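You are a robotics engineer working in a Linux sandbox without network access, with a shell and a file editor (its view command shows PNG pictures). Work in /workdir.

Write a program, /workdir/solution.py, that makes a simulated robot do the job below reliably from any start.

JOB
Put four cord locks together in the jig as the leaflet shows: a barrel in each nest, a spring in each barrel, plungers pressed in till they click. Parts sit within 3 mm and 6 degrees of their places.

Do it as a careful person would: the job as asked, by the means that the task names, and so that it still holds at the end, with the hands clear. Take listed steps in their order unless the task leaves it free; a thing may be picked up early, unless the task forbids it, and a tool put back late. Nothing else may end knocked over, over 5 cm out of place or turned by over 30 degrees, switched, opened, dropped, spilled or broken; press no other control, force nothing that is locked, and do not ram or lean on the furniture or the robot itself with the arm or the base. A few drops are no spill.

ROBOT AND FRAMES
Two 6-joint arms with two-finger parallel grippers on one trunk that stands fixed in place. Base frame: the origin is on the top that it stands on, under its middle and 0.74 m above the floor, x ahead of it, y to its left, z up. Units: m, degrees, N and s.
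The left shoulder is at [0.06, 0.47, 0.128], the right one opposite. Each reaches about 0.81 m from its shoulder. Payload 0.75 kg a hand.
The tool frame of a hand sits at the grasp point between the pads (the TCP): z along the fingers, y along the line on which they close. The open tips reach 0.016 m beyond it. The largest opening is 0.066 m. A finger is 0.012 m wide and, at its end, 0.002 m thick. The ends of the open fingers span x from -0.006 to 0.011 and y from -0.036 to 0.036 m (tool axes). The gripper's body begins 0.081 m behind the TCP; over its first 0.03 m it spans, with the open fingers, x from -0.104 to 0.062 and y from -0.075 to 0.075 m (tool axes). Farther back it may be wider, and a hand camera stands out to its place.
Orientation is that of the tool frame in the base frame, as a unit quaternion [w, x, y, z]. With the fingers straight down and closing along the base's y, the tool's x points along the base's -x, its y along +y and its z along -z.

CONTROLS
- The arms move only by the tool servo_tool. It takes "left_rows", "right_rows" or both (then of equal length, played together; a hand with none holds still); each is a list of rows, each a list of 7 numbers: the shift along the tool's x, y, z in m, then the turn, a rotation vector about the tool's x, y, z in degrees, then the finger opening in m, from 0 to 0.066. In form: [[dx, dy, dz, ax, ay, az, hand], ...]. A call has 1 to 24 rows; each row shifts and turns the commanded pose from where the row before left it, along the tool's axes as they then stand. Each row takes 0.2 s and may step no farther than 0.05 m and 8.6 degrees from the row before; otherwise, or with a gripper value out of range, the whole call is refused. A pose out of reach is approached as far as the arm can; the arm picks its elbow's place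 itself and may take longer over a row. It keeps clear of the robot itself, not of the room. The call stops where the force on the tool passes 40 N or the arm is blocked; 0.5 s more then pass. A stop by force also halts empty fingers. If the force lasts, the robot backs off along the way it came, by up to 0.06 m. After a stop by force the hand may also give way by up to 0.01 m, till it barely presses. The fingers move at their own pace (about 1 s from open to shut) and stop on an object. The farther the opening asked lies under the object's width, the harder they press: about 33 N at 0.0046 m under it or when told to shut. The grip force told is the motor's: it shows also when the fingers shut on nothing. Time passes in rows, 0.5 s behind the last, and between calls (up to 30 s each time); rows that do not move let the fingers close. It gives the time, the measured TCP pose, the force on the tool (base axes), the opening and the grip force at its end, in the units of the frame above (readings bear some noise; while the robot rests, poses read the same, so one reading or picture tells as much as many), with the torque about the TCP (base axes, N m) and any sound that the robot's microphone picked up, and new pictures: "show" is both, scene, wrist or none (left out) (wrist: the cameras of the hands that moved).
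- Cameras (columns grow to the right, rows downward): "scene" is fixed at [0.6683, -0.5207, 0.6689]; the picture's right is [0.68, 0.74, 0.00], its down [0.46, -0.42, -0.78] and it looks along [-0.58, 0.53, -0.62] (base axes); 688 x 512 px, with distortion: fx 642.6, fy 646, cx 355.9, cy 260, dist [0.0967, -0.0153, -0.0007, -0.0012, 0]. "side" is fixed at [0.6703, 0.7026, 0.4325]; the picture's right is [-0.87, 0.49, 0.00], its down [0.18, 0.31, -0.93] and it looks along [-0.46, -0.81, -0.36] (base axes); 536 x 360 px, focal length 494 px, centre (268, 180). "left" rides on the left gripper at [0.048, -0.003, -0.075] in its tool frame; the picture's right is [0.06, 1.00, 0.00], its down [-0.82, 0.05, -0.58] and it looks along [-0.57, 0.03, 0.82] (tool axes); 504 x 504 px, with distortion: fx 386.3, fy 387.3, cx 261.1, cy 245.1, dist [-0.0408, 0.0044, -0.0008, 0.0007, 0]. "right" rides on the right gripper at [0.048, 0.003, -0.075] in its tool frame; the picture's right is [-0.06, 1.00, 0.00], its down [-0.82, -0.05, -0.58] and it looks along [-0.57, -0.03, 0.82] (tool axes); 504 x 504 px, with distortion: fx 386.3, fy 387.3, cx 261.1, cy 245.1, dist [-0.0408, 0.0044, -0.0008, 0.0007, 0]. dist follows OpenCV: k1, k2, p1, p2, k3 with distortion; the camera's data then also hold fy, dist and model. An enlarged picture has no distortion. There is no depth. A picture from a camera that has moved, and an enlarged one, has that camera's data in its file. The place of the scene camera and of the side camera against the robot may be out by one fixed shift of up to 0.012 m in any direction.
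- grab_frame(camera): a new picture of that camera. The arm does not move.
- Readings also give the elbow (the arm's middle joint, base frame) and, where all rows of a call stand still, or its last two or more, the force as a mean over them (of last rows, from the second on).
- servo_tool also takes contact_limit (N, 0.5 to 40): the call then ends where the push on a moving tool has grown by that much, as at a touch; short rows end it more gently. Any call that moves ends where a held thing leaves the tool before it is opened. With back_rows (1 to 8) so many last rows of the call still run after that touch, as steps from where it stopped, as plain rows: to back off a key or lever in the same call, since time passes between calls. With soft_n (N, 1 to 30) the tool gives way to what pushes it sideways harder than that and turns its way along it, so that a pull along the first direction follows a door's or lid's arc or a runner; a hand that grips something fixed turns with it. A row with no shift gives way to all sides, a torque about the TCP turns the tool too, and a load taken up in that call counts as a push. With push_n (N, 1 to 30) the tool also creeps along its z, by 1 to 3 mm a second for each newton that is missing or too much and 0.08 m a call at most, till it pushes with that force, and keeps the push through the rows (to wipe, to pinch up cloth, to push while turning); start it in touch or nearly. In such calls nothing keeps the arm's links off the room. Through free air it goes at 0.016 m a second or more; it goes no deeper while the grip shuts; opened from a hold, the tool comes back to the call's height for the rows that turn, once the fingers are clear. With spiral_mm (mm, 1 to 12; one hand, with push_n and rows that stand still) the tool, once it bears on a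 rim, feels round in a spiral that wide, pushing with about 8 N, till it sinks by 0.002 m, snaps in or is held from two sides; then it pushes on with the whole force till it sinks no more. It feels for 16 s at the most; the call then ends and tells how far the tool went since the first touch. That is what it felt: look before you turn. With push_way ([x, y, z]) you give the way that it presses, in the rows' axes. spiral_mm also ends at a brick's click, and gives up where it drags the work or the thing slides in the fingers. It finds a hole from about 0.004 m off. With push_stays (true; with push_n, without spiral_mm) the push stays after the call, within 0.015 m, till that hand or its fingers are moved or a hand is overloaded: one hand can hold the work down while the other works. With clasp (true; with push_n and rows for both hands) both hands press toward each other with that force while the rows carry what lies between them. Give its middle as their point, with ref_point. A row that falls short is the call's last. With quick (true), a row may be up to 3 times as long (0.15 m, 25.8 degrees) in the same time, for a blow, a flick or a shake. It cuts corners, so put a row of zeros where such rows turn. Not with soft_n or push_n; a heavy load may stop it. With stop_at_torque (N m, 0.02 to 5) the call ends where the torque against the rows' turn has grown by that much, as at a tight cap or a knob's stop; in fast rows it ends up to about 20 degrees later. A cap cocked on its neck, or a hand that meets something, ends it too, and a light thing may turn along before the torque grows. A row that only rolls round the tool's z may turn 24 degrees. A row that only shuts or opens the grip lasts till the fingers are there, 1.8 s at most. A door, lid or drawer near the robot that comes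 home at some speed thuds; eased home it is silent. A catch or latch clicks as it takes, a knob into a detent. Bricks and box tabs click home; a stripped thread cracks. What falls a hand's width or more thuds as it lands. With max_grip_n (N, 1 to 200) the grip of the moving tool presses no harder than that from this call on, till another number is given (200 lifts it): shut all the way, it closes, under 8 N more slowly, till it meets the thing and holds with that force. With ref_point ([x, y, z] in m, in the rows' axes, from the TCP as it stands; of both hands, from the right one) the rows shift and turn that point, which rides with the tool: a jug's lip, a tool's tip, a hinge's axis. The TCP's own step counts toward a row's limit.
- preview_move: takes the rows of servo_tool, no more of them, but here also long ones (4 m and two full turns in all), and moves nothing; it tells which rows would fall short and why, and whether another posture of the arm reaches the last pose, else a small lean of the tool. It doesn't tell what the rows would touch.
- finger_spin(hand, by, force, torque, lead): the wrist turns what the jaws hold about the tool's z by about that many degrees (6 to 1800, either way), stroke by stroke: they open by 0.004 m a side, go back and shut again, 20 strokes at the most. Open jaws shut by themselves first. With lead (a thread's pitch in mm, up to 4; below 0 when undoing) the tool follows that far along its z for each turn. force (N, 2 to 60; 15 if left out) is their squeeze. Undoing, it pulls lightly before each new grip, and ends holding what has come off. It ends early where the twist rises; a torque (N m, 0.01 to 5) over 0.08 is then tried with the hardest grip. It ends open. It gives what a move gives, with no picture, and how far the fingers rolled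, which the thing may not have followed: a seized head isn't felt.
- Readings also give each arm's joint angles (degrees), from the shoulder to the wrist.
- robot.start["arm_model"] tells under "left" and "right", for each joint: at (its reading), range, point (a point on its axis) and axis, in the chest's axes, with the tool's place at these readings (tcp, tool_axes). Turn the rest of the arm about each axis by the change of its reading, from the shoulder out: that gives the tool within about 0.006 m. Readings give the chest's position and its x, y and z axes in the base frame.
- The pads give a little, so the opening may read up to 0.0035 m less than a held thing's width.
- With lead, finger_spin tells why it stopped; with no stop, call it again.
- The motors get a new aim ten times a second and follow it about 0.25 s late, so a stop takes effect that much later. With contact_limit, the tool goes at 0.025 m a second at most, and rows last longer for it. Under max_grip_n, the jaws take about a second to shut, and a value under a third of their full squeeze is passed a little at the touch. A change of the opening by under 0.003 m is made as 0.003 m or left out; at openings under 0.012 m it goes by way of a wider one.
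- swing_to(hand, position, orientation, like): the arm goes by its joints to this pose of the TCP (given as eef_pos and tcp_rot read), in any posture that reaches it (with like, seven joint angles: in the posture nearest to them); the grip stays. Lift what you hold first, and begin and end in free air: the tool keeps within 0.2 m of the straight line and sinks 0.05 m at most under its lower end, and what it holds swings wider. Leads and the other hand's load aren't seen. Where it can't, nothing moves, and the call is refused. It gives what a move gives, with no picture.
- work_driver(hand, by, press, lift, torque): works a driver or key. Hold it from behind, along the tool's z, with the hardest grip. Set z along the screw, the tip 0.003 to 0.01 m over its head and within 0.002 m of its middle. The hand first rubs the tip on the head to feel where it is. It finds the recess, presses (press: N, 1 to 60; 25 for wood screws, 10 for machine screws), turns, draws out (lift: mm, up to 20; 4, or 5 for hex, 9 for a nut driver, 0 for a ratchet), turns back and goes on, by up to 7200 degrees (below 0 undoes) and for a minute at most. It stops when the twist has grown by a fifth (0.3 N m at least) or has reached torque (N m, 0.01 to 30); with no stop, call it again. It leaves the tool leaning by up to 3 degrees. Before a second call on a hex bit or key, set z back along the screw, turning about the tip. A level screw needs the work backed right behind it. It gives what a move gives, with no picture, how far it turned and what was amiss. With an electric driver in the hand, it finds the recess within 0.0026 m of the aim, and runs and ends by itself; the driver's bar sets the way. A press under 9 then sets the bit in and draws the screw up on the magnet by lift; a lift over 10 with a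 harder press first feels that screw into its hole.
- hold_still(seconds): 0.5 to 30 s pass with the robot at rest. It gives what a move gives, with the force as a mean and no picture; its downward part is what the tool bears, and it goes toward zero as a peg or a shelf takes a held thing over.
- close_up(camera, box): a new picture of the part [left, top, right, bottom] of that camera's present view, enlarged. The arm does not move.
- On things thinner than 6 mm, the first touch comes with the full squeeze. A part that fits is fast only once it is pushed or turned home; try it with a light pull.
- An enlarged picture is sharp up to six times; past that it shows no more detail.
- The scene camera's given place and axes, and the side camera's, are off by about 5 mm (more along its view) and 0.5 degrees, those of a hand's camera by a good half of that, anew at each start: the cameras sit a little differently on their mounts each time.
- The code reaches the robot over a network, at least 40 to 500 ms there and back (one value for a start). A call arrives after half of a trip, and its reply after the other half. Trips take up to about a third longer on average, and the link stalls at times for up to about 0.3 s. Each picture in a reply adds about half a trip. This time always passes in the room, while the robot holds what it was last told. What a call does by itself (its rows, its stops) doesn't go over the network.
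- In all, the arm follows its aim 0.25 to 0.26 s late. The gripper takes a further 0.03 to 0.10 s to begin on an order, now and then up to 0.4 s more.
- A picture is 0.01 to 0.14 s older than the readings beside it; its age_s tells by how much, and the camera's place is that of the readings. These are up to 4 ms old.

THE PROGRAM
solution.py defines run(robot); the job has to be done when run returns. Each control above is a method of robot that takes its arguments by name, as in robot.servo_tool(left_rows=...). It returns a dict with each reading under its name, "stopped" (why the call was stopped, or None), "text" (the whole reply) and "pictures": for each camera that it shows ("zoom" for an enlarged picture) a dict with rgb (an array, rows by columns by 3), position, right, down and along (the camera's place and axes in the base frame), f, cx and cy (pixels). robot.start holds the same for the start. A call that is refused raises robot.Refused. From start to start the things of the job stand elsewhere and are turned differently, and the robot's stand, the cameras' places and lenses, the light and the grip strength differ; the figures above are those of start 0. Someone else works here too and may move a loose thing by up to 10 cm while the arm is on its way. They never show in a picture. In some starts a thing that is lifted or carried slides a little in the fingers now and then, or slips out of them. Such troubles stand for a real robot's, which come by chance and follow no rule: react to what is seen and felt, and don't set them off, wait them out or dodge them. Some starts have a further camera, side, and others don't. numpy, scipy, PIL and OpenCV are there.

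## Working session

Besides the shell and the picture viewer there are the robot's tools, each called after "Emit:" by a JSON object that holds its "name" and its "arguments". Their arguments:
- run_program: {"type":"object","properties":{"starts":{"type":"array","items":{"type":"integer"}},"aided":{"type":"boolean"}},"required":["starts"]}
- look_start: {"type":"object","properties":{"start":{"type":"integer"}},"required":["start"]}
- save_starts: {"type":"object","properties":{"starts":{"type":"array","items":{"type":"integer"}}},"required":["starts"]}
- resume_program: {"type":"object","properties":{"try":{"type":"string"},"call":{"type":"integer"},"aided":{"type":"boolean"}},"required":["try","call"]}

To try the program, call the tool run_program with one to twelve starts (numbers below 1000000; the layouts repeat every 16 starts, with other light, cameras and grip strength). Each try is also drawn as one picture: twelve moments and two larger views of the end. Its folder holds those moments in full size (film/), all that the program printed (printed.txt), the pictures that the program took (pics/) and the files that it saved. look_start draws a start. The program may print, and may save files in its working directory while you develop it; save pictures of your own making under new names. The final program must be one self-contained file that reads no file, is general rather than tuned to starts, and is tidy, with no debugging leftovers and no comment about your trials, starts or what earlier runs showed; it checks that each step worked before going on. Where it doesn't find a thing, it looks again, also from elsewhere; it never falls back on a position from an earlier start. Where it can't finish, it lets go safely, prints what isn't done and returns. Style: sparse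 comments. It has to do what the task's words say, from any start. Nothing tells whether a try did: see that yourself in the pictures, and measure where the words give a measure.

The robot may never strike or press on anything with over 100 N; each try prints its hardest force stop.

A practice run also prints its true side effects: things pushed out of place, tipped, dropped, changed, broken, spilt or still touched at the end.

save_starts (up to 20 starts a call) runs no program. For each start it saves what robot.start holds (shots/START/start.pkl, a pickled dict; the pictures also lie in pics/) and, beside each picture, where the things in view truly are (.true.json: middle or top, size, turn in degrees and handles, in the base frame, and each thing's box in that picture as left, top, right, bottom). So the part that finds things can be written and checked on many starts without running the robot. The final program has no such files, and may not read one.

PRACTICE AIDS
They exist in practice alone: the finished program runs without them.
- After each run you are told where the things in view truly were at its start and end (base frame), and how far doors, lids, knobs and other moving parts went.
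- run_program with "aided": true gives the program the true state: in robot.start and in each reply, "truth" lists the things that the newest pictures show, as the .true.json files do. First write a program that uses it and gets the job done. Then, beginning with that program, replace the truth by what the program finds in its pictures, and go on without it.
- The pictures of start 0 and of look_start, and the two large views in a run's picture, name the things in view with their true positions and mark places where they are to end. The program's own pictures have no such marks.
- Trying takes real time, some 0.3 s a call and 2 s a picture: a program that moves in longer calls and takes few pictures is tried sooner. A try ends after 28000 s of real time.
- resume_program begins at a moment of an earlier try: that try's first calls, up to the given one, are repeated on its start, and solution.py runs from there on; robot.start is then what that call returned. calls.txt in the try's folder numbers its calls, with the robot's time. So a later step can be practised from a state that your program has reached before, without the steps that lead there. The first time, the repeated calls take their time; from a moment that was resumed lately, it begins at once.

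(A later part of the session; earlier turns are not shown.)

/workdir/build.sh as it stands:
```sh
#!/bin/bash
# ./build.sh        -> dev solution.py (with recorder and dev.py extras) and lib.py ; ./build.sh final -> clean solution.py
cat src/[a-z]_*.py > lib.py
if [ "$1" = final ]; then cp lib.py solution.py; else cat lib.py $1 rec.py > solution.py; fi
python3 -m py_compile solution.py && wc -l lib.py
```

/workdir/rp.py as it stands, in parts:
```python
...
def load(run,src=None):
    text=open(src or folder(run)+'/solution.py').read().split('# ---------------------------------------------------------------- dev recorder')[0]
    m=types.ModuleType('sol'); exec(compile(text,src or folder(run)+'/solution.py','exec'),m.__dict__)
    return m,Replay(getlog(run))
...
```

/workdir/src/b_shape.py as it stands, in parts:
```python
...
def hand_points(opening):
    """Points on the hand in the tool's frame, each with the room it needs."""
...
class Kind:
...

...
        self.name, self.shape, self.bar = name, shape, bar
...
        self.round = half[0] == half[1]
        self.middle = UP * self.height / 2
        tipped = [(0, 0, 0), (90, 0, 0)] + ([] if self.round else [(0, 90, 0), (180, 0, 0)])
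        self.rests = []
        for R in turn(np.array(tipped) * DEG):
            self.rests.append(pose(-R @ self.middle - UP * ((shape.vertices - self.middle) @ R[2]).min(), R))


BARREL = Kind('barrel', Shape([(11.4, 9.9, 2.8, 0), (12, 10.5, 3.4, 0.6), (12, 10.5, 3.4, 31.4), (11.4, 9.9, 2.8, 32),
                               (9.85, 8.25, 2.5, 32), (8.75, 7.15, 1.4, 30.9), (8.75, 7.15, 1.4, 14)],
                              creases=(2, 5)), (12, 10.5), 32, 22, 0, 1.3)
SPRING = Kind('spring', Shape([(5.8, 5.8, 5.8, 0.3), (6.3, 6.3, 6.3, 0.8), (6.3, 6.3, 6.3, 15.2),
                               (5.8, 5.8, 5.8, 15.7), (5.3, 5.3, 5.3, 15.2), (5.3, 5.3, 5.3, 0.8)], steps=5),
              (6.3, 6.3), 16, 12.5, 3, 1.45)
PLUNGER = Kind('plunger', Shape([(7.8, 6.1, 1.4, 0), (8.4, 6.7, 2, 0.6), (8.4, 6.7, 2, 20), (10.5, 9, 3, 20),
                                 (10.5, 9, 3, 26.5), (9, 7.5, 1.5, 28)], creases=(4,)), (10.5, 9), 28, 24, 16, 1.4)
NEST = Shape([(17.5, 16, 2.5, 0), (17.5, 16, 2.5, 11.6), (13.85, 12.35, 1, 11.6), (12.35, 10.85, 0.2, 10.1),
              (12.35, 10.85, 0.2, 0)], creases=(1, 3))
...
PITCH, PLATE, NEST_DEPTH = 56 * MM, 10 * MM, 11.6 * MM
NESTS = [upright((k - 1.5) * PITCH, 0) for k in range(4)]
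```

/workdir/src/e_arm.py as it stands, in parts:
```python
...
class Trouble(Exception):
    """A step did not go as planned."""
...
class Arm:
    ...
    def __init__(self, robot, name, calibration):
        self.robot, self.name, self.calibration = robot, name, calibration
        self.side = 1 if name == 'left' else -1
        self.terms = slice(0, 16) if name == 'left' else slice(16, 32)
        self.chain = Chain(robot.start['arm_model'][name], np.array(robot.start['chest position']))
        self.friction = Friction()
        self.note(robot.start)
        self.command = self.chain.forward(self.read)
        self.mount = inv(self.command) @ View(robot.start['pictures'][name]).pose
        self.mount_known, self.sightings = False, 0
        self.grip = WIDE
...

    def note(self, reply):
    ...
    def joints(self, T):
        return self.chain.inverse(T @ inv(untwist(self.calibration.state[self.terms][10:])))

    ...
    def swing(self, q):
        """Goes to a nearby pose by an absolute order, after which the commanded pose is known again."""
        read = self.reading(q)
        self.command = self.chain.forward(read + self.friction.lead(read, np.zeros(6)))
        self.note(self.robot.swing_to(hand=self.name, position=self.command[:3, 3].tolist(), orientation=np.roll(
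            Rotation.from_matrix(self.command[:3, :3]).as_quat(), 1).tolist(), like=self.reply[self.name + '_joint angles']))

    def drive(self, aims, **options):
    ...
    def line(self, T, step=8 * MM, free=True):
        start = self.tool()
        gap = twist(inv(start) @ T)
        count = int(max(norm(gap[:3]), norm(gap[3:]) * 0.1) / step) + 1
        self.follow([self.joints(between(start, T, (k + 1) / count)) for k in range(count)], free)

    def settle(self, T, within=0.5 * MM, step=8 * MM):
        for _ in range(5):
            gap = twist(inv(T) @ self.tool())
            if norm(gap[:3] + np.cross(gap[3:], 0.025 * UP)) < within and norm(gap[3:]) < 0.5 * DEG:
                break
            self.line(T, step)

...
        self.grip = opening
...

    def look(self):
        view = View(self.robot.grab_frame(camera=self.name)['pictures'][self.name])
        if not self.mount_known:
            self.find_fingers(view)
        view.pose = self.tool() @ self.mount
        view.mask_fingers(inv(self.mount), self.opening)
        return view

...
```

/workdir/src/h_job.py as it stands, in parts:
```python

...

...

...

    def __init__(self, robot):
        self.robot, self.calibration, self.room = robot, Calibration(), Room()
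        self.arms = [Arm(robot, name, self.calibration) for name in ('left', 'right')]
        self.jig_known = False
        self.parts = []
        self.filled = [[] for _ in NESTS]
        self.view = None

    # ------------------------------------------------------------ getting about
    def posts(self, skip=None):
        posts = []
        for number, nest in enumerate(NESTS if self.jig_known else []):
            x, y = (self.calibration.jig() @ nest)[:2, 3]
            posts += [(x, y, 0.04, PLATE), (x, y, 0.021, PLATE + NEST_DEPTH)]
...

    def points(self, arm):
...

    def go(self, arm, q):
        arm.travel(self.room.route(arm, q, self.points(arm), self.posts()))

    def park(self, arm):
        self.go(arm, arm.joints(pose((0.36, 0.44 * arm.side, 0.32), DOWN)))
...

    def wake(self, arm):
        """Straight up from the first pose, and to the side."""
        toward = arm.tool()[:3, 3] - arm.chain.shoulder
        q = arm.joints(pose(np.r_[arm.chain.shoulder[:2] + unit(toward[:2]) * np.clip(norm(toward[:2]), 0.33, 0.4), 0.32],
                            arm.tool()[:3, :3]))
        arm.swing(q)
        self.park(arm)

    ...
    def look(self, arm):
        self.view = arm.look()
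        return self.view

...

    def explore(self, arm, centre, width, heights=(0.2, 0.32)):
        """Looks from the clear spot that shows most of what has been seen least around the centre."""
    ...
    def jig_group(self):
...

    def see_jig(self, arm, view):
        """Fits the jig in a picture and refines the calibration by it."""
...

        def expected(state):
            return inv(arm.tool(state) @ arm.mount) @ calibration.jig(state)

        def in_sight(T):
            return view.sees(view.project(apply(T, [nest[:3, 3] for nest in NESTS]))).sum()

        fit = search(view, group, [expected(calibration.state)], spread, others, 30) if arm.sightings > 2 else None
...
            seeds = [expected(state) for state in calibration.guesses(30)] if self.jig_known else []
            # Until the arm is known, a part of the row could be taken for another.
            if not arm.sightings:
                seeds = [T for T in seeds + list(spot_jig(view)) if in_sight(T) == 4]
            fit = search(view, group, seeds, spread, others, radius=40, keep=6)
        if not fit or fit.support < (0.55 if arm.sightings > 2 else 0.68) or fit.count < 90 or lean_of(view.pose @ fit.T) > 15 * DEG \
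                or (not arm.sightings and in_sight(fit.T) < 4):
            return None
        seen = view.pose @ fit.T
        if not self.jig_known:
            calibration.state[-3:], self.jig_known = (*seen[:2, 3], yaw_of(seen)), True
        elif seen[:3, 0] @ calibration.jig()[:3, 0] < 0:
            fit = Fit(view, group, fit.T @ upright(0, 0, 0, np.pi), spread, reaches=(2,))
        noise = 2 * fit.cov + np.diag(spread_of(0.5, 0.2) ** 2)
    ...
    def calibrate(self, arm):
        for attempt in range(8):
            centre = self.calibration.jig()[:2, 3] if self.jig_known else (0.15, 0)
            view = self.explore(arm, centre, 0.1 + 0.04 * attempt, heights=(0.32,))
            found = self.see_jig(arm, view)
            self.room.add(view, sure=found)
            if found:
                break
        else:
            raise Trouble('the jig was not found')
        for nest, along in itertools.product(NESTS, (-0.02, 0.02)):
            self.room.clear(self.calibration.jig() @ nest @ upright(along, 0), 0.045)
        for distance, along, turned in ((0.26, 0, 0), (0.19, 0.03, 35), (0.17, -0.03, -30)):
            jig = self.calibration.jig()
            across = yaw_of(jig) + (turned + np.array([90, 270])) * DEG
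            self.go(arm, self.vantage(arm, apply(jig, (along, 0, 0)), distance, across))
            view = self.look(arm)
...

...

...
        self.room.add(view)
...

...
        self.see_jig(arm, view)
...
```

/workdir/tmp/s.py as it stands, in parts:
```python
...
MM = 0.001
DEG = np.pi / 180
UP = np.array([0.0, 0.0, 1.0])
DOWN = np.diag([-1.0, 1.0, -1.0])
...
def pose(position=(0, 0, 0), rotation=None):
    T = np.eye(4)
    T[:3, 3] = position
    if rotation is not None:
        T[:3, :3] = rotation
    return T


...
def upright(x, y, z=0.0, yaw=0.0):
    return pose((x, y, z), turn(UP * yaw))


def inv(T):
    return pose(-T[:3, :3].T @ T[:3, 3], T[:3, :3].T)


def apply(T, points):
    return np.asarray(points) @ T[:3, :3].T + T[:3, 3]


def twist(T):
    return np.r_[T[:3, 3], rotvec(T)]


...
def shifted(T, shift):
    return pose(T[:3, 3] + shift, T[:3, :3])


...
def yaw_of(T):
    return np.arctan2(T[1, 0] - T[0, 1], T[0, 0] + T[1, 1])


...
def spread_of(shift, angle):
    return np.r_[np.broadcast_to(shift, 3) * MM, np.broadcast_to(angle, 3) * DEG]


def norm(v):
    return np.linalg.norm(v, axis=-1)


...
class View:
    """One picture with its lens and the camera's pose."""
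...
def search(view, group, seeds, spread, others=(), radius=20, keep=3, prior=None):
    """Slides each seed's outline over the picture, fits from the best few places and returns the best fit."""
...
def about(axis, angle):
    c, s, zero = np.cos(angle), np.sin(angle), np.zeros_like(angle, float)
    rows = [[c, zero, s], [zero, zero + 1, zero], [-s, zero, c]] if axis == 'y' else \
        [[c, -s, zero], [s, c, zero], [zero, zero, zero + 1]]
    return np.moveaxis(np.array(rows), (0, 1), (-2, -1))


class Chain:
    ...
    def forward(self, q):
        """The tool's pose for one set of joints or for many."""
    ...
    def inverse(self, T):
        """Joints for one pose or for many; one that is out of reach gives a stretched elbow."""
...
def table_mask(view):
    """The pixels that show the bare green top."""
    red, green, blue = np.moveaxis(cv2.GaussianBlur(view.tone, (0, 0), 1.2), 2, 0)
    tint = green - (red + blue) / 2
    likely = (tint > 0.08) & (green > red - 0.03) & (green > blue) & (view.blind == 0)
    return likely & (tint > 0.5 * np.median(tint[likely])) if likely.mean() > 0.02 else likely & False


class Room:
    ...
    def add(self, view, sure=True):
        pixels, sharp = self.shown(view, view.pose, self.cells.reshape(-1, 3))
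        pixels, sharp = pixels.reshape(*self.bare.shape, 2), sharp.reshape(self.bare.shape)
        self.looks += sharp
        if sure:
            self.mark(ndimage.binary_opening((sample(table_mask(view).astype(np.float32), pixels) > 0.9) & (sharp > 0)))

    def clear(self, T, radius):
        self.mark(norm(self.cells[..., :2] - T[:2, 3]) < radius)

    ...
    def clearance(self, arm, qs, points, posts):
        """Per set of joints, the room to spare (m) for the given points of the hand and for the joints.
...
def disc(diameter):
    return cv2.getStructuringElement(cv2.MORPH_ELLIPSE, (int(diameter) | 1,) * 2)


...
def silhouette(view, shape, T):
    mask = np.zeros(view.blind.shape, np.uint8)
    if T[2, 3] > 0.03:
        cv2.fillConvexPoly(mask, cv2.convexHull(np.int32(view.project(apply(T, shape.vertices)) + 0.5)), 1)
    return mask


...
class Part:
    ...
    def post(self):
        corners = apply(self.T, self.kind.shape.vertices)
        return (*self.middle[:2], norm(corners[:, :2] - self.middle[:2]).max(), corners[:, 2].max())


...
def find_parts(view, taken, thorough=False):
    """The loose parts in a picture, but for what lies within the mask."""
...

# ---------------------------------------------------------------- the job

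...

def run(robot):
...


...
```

View /workdir/tmp/o.png

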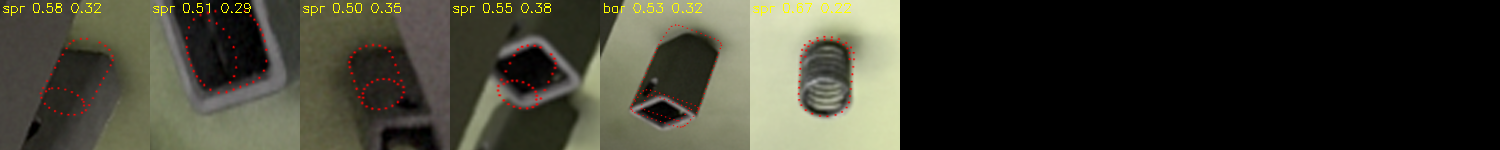

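```bash
cd /workdir && python3 - <<'E'
s=open('src/h_job.py').read()
s=s[:s.index('\n\ndef run(robot):')]
s=s.replace('class Job:\n','class Bench:\n    """What is known of the jig and the parts, and how to find out more."""\n\n')
s=s.replace("# ---------------------------------------------------------------- the job","# ---------------------------------------------------------------- the bench")
s=s.replace('''            posts += [(x, y, 0.04, PLATE), (x, y, 0.021, PLATE + NEST_DEPTH)]
        return posts

    def points(self, arm):
        return hand_points(max(arm.opening, arm.grip))
''','''            posts += [(x, y, 0.04, PLATE), (x, y, 0.021, PLATE + NEST_DEPTH)]
            if number != skip:
                posts += [(x, y, 0.015, PLATE + kind.seat + kind.height) for kind in self.filled[number]]
        return posts + [part.post() for part in self.parts if part is not skip]

    def points(self, arm):
        points = hand_points(max(arm.opening, arm.grip))
        if arm.load:
            corners = apply(arm.hold, arm.load.shape.vertices[::5])
            points = np.r_[points, np.c_[corners, np.full(len(corners), MM)]]
        return points
''')
s=s.replace('''        self.view = arm.look()
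        return self.view
''','''        self.view = arm.look()
        return self.view

    def in_hand(self, arm):
        return [(arm.load.shape, inv(arm.mount) @ arm.hold)] if arm.load else []
''')
s=s.replace('''        return [(NEST, nest) for nest in NESTS]
''','''        return [(NEST, nest) for nest in NESTS] + [(kind.shape, shifted(nest, UP * kind.seat))
                                                   for nest, kinds in zip(NESTS, self.filled)
                                                   for kind in kinds if kind is not SPRING]
''')
s=s.replace("calibration, group, spread = self.calibration, self.jig_group(), spread_of(10, 3)","calibration, group, spread, others = self.calibration, self.jig_group(), spread_of(10, 3), self.in_hand(arm)")
s=s.replace("[expected(calibration.state)], spread) if","[expected(calibration.state)], spread, others, 30) if").replace("seeds, spread, radius=40, keep=6)","seeds, spread, others, radius=40, keep=6)")
s=s.replace("if not fit or fit.support < 0.8:","if not fit or fit.support < 0.72:").replace("fit.support < 0.68 or fit.count < 90","fit.support < (0.55 if arm.sightings > 2 else 0.68) or fit.count < 90")
s=s.replace('''            self.room.add(view, sure=self.see_jig(arm, view))

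    def survey(self, arm):
        for _ in range(4):
            view = self.explore(arm, (0.13, 0.2 * arm.side), 0.25)
            self.see_jig(arm, view)
            self.room.add(view)
''','''            if self.see_jig(arm, view) and arm.sightings > 2:
                self.see_parts(arm, view)

    # ------------------------------------------------------------ the parts

    def see_parts(self, arm, view, thorough=False):
        """Brings the list of loose parts and the map up to date by a picture."""
        self.room.add(view)
        jig = inv(view.pose) @ self.calibration.jig()
        taken = np.zeros_like(view.blind)
        for shape, T in [(shape, jig @ place) for shape, place in self.jig_group()] + self.in_hand(arm):
            taken |= silhouette(view, shape, T)
        found = find_parts(view, cv2.dilate(taken, disc(7)), thorough)
        table = table_mask(view)
        for old in list(self.parts):
            body = silhouette(view, old.kind.shape, inv(view.pose) @ old.T) > 0
            if body.sum() > 100 and table[body].mean() > 0.9 and norm(old.middle - view.pose[:3, 3]) < old.distance + 0.15:
                self.parts.remove(old)
        for part in found:
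            same = [old for old in self.parts
                    if norm(old.middle[:2] - part.middle[:2]) < 0.9 * (old.kind.half[1] + part.kind.half[1]) + 2 * MM]
            if all(part.distance < old.distance + 0.04 for old in same):
                self.parts = [old for old in self.parts if old not in same] + [part]
                self.room.clear(pose(part.middle), 0.026)
        return found

    def survey(self, arm, centre, width, thorough=False):
        view = self.explore(arm, centre, width)
        self.see_jig(arm, view)
        self.see_parts(arm, view, thorough)
''')
open('src/h_job.py','w').write(s)
s=open('src/b_shape.py').read()
s=s.replace("def __init__(self, name, shape, half, height, hold, bar):","def __init__(self, name, shape, half, height, hold, seat, bar):")
s=s.replace("self.half, self.height, self.hold = np.array(half) * MM, height * MM, hold * MM","self.half, self.height, self.hold, self.seat = np.array(half) * MM, height * MM, hold * MM, seat * MM")
s=s.replace("32, 22, 1.3)","32, 22, 0, 1.3)").replace("16, 12, 1.45)","16, 12.5, 3, 1.45)").replace("28, 24, 1.4)","28, 24, 16, 1.4)")
s=s.replace("PITCH, PLATE,","PAD = np.array([3, 0, 13]) * MM\nPITCH, PLATE,")
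open('src/b_shape.py','w').write(s)
s=open('src/e_arm.py').read()
s=s.replace("        self.load = None\n","        self.load, self.hold = None, None\n")
s=s.replace('''    def set_fingers(self, opening):
        self.grip = opening
        self.drive([self.chain.inverse(self.command)] * 2)
''','''    def set_fingers(self, opening, **options):
        self.grip = opening
        self.drive([self.chain.inverse(self.command)] * 2, **options)
''')
s=s.replace("            self.line(T, step)\n","            self.line(T, step)\n")
open('src/e_arm.py','w').write(s)
E
cat > src/i_work.py <<'E'


# ---------------------------------------------------------------- the job

def grasps(kind):
    """Tool poses in a part's frame, each with the width between the fingers."""
    for heading in np.arange(0, 360, 15 if kind.round else 90) * DEG:
        for tilt in np.array([0, 8, -8, 16, -16, 24, -24, 32, -32, 40, -40, 50, -50]) * DEG:
            R = about('z', heading) @ DOWN @ about('y', tilt)
            yield pose(UP * kind.hold - R @ PAD, R), 2 * kind.half[int(abs(np.cos(heading)) > 0.5)]


def tilt_of(tools):
    return np.arccos(np.clip(-tools[..., 2, 2], -1, 1))


class Plan:
    """How to move one part: the arm, the tool's pose in the part's frame, the grip's width, the part's goal."""

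    def __init__(self, arm, grasp, width, spin):
        self.arm, self.grasp, self.width, self.spin = arm, grasp, width, spin


class Job(Bench):
    HOVER, SLACK = 45 * MM, 12 * MM

    def mouth(self, kind):
        return NEST_DEPTH if kind is BARREL else BARREL.height

    def effort(self, arm, tools, width, skip):
        """What it costs to work at each tool pose, coming from above; endless where there is no room."""
        points, posts = hand_points(width + self.SLACK), self.posts(skip)
        lifted = [tools + pose(UP * lift) - np.eye(4) for lift in (0, 0.015, self.HOVER)]
        room = np.min([self.room.clearance(arm, arm.joints(T), points, posts) for T in lifted], axis=0)
        return np.where(room > 0, (tilt_of(tools) / (16 * DEG)) ** 2 + 6 * np.clip(1 - room / (6 * MM), 0, 1) ** 2, np.inf)

    def plan(self, part, number, arms):
        kind, best = part.kind, (np.inf, None)
        options = list(grasps(kind))
        nest = self.calibration.jig() @ NESTS[number]
        depth = max(kind.seat, self.mouth(kind) - 6 * MM) if kind is SPRING else kind.seat
        spins = [upright(0, 0, 0, yaw) for yaw in np.arange(0, 360, 90 if kind.round else 180) * DEG]
        for arm, width in itertools.product(arms, {width for _, width in options}):
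            holds = np.array([grasp for grasp, other in options if other == width])
            take = self.effort(arm, part.T @ holds, width, part)
            take += np.abs((arm.joints(part.T @ holds) - arm.q) / arm.PACE).max(1) / 30
            for spin in spins:
                tools = shifted(nest @ spin, UP * depth) @ holds
                cost = take + self.effort(arm, tools, width, number) + 2 * (1 - (tools[:, :3, 1] @ nest[:3, 0]) ** 2)
                if cost.min() < best[0]:
                    best = cost.min(), Plan(arm, holds[cost.argmin()], width, spin)
        return best

    def use(self, arm):
        for other in self.arms:
            if other is not arm and not other.parked:
                self.park(other)
        arm.parked = False

    def pick(self, part, number, plan):
        arm, kind = plan.arm, part.kind
        self.use(arm)
        for _ in range(4):
            if arm.grip != plan.width + self.SLACK:
                arm.set_fingers(plan.width + self.SLACK)
            self.go(arm, arm.joints(shifted(part.T @ plan.grasp, UP * self.HOVER)))
            found = self.see_parts(arm, self.look(arm))
            near = [new for new in found if new.kind is kind and norm(new.middle - part.middle) < 0.025]
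            if not near:
                self.parts = [old for old in self.parts if old is not part]
                raise Trouble('the %s is not where it was seen' % kind.name)
            part = min(near, key=lambda new: norm(new.middle - part.middle))
            _, plan = self.plan(part, number, [arm])
            if not plan:
                raise Trouble('no room to take the %s' % kind.name)
            tool = part.T @ plan.grasp
            gap = twist(inv(shifted(tool, UP * self.HOVER)) @ arm.tool())
            if norm(gap[:3]) < 15 * MM and norm(gap[3:]) < 20 * DEG and abs(arm.grip - plan.width - self.SLACK) < MM:
                break
        else:
            raise Trouble('the hand did not get over the %s' % kind.name)
        arm.settle(shifted(tool, UP * (kind.height - kind.hold + 10 * MM)), within=1.5 * MM)
        arm.settle(tool, within=0.8 * MM, step=4 * MM)
        arm.set_fingers(0, max_grip_n=200)
        self.parts.remove(part)
        note('grip', kind.name, arm.opening, arm.reply[arm.name + '_gripper_force'], arm.reply['text'][-200:])
        if not -4.5 * MM < arm.opening - plan.width < 2 * MM:
            arm.set_fingers(plan.width + self.SLACK)
            arm.line(shifted(tool, UP * self.HOVER))
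            raise Trouble('the grip missed the %s' % kind.name)
        arm.load, arm.hold = kind, inv(plan.grasp)
        arm.line(shifted(tool, UP * self.HOVER), free=False)
        return plan

    def see_load(self, arm, view):
        """Finds how the part sits between the fingers."""
        pad = inv(arm.mount) @ pose(PAD)
        group = [(arm.load.shape, pose(-PAD) @ arm.hold)]
        seeds = [pad @ pose((0, 0, slide), about('y', tilt)) for slide in (0, 4 * MM)
                 for tilt in np.array([0, -8, 8, -16, 16]) * DEG]
        fit = search(view, group, seeds, spread_of((3, 0.7, 3), (1, 6, 1)), radius=25, prior=pad)
        if not fit or fit.support < 0.4:
            raise Trouble('the %s is not seen in the hand' % arm.load.name)
        arm.hold = arm.mount @ fit.T @ group[0][1]

    def aim(self, arm, number, spin):
        """Looks at the held part and the jig; gives the part's goal on the floor of the nest."""
        view = self.look(arm)
        self.see_load(arm, view)
        fit = self.see_jig(arm, view)
        if not fit:
            raise Trouble('the jig is not seen')
        return view.pose @ fit.T @ NESTS[number] @ spin

    def insert(self, number, plan):
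        arm = plan.arm
        kind, mouth = arm.load, self.mouth(arm.load)

        def at(height):
            return shifted(goal, UP * height) @ inv(arm.hold)

        def state(label):
            note(label, twist(inv(goal) @ arm.tool() @ arm.hold) / spread_of(1, 1), arm.force, arm.opening)

        goal = self.calibration.jig() @ NESTS[number] @ plan.spin
        self.go(arm, arm.joints(at(mouth + 16 * MM)))
        goal = self.aim(arm, number, plan.spin)
        state('hover')
        arm.settle(at(mouth + 4 * MM))
        state('settled')
        goal = self.aim(arm, number, plan.spin)
        state('seen')
        arm.settle(at(mouth + 3 * MM))
        for depth in {BARREL: (5, 11.6), SPRING: (6,), PLUNGER: (5, 10)}[kind]:
            arm.line(at(mouth - depth * MM), step=1.5 * MM, free=False)
            state('down %s' % depth)
        goal = self.aim(arm, number, plan.spin)
        state('seen')
        if kind is PLUNGER:
            for force in (8, 16, 26):
                arm.drive([arm.chain.inverse(arm.command)] * 8, push_n=force)
                arm.command = arm.chain.forward(arm.read)
                state('push %s' % force)
                note(arm.reply['text'][-400:])
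            goal = self.aim(arm, number, plan.spin)
            state('seen')
            arm.swing(arm.q)
        arm.set_fingers(plan.width + self.SLACK)
        arm.load = None
        self.filled[number].append(kind)
        arm.line(shifted(arm.tool(), UP * 0.03), free=False)
        self.look(arm)

    def fetch(self, kind, number):
        for attempt in range(6):
            try:
                plans = [(*self.plan(part, number, self.arms), part) for part in self.parts if part.kind is kind]
                cost, plan, part = min(plans, key=lambda entry: entry[0], default=(0, None, None))
                note('fetch', kind.name, number, [round(entry[0], 1) for entry in plans])
                if not plan:
                    for arm in self.arms:
                        self.use(arm)
                        self.survey(arm, (0.13, 0.2 * arm.side), 0.3)
                    continue
                plan = self.pick(part, number, plan)
            except Trouble as trouble:
                note('trouble', trouble)
                continue
            return self.insert(number, plan)

    def work(self):
        for arm in self.arms:
            self.wake(arm)
        for arm in self.arms:
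            self.use(arm)
            self.calibrate(arm)
            for _ in range(4):
                self.survey(arm, (0.13, 0.2 * arm.side), 0.25)
        for kind, number in itertools.product((BARREL, SPRING, PLUNGER), range(len(NESTS))):
            self.fetch(kind, number)
        for arm in self.arms:
            self.park(arm)


def note(*words):
    with open('notes.txt', 'a') as file, np.printoptions(precision=2, suppress=True):
        print(*words, file=file)


def run(robot):
    Job(robot).work()
E
python3 - <<'E'
s=open('/workdir/src/h_job.py').read()
s=s.replace("0.44 * arm.side, 0.32), DOWN)))\n","0.44 * arm.side, 0.32), DOWN)))\n        arm.parked = True\n")
open('/workdir/src/h_job.py','w').write(s)
s=open('/workdir/src/e_arm.py').read()
s=s.replace("        self.load, self.hold = None, None\n","        self.load, self.hold, self.parked = None, None, False\n")
open('/workdir/src/e_arm.py','w').write(s)
E
./build.sh; cp solution.py tmp/s.py; cat > tmp/t.py <<'E'
from rp import *
m,robot=load('008_start0','/workdir/solution.py')
job=m.Job(robot)
D=[d for d in pickle.load(open('tmp/views.pkl','rb')) if d['run']=='008_start0']
job.calibration.state[-3:]=(*D[0]['jig'][:2,3],m.yaw_of(D[0]['jig'])); job.jig_known=True
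for nest in m.NESTS: job.room.clear(job.calibration.jig()@nest,0.05)
for d in D:
    v=m.View(d['pic']); v.blind=d['blind']; v.pose=d['final']; job.see_parts(job.arms[0],v)
for p in job.parts:
    t=time.time(); c,pl=job.plan(p,0,job.arms); print(p.kind.name,p.middle*1000,round(c,1),pl and (pl.arm.name,pl.width,m.tilt_of(pl.grasp)/m.DEG),round(time.time()-t,2))
E
./py tmp/t.py
```

```text
1184 lib.py
plunger [ 41.32 201.64  14.37] 0.6 ('left', np.float64(0.021), np.float64(0.0)) 0.06
plunger [183.5  210.31  14.42] 0.6 ('left', np.float64(0.021), np.float64(0.0)) 0.06
plunger [157.85 300.5   14.37] 5.2 ('left', np.float64(0.021), np.float64(24.000000000000004)) 0.06
plunger [237.97 204.07  14.09] 0.6 ('left', np.float64(0.021), np.float64(0.0)) 0.06
barrel [ 233.7  -115.59   16.82] 0.2 ('right', np.float64(0.024), np.float64(0.0)) 0.06
spring [189.82 -97.59   6.7 ] 0.2 ('left', np.float64(0.0126), np.float64(0.0)) 0.47
spring [ -12.13 -147.93    7.49] 0.5 ('right', np.float64(0.0126), np.float64(0.0)) 0.46
spring [  45.7  -157.32    7.55] 0.4 ('right', np.float64(0.0126), np.float64(0.0)) 0.47
spring [  97.78 -211.71    7.56] 0.4 ('right', np.float64(0.0126), np.float64(0.0)) 0.47
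barrel [ 290.22 -235.87   15.81] 0.8 ('right', np.float64(0.024), np.float64(0.0)) 0.07
barrel [ 138.34 -251.99   14.88] 2.4 ('right', np.float64(0.024), np.float64(15.999999999999993)) 0.07
barrel [ 277.85 -178.21   15.47] 0.2 ('right', np.float64(0.024), np.float64(0.0)) 0.06
```

Emit:
{"name": "run_program", "arguments": {"starts": [0,3], "aided": true}}

```text
start 0: the program ran to its end; ended at 929 s after 440 calls; force stops 0; side effects: none; picture: runs/009_start0/film.png
truly, at the start (base frame, m): cord lock barrel middle [0.288, -0.237, 0.016], turned 109.0 degrees; steel spring middle [-0.015, -0.148, 0.008], turned 99.0 degrees; cord lock barrel middle [0.276, -0.179, 0.016], turned 135.0 degrees; steel spring middle [0.188, -0.098, 0.008], turned 99.0 degrees; cord lock barrel middle [0.136, -0.252, 0.016], turned 48.0 degrees; steel spring middle [0.043, -0.157, 0.008], turned 91.0 degrees; cord lock barrel middle [0.24, -0.125, 0.016], turned 111.0 degrees; steel spring middle [0.095, -0.213, 0.008], turned 61.0 degrees; cord lock plunger middle [0.238, 0.206, 0.014], turned 92.0 degrees; cord lock plunger middle [0.041, 0.203, 0.014], turned 71.0 degrees; cord lock plunger middle [0.183, 0.211, 0.014], turned 86.0 degrees; cord lock plunger middle [0.157, 0.299, 0.014], turned 94.0 degrees
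truly, at the end (base frame, m): cord lock barrel middle [0.128, -0.075, 0.03], turned -180.0 degrees; cord lock barrel middle [0.126, -0.019, 0.028], turned 90.0 degrees; steel spring middle [0.188, -0.098, 0.008], turned 99.0 degrees; cord lock barrel middle [0.126, 0.094, 0.026], turned 90.0 degrees; steel spring middle [-0.035, -0.072, 0.006], turned 167.0 degrees; cord lock barrel middle [0.126, 0.038, 0.026], turned 90.0 degrees; steel spring middle [0.127, -0.019, 0.023], turned -119.0 degrees; cord lock plunger middle [0.052, -0.03, 0.008], turned 119.0 degrees; cord lock plunger middle [0.126, 0.038, 0.043], turned 90.0 degrees; cord lock plunger middle [0.127, -0.023, 0.046], turned 91.0 degrees; cord lock plunger middle [0.126, 0.094, 0.043], turned 90.0 degrees

start 3: the program ran to its end; ended at 958 s after 425 calls; force stops 0; side effects: none; picture: runs/009_start3/film.png
truly, at the start (base frame, m): cord lock barrel middle [0.265, -0.283, 0.016], turned 96.0 degrees; steel spring middle [0.059, -0.191, 0.008], turned 62.0 degrees; cord lock barrel middle [0.27, -0.114, 0.016], turned 80.0 degrees; steel spring middle [0.044, -0.102, 0.008], turned 115.0 degrees; cord lock barrel middle [0.235, -0.21, 0.016], turned 64.0 degrees; steel spring middle [-0.034, -0.255, 0.008], turned 66.0 degrees; cord lock barrel middle [0.159, -0.159, 0.016], turned 97.0 degrees; steel spring middle [-0.019, -0.14, 0.008], turned 70.0 degrees; cord lock plunger middle [0.21, 0.202, 0.014], turned 120.0 degrees; cord lock plunger middle [0.191, 0.314, 0.014], turned 121.0 degrees; cord lock plunger middle [0.043, 0.221, 0.014], turned 85.0 degrees; cord lock plunger middle [0.027, 0.289, 0.014], turned 79.0 degrees
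truly, at the end (base frame, m): cord lock barrel middle [0.126, 0.038, 0.026], turned 90.0 degrees; steel spring middle [0.126, -0.017, 0.021], turned -89.0 degrees; cord lock barrel middle [0.126, 0.094, 0.026], turned 90.0 degrees; steel spring middle [0.126, 0.038, 0.021], turned 146.0 degrees; cord lock barrel middle [0.126, -0.018, 0.026], turned 90.0 degrees; steel spring middle [0.126, 0.094, 0.021], turned 177.0 degrees; cord lock barrel middle [0.126, -0.074, 0.026], turned 90.0 degrees; cord lock plunger middle [0.126, -0.073, 0.044], turned 91.0 degrees; cord lock plunger middle [0.126, 0.038, 0.043], turned 90.0 degrees; cord lock plunger middle [0.126, -0.018, 0.044], turned 91.0 degrees; cord lock plunger middle [0.126, 0.094, 0.043], turned 90.0 degrees
```

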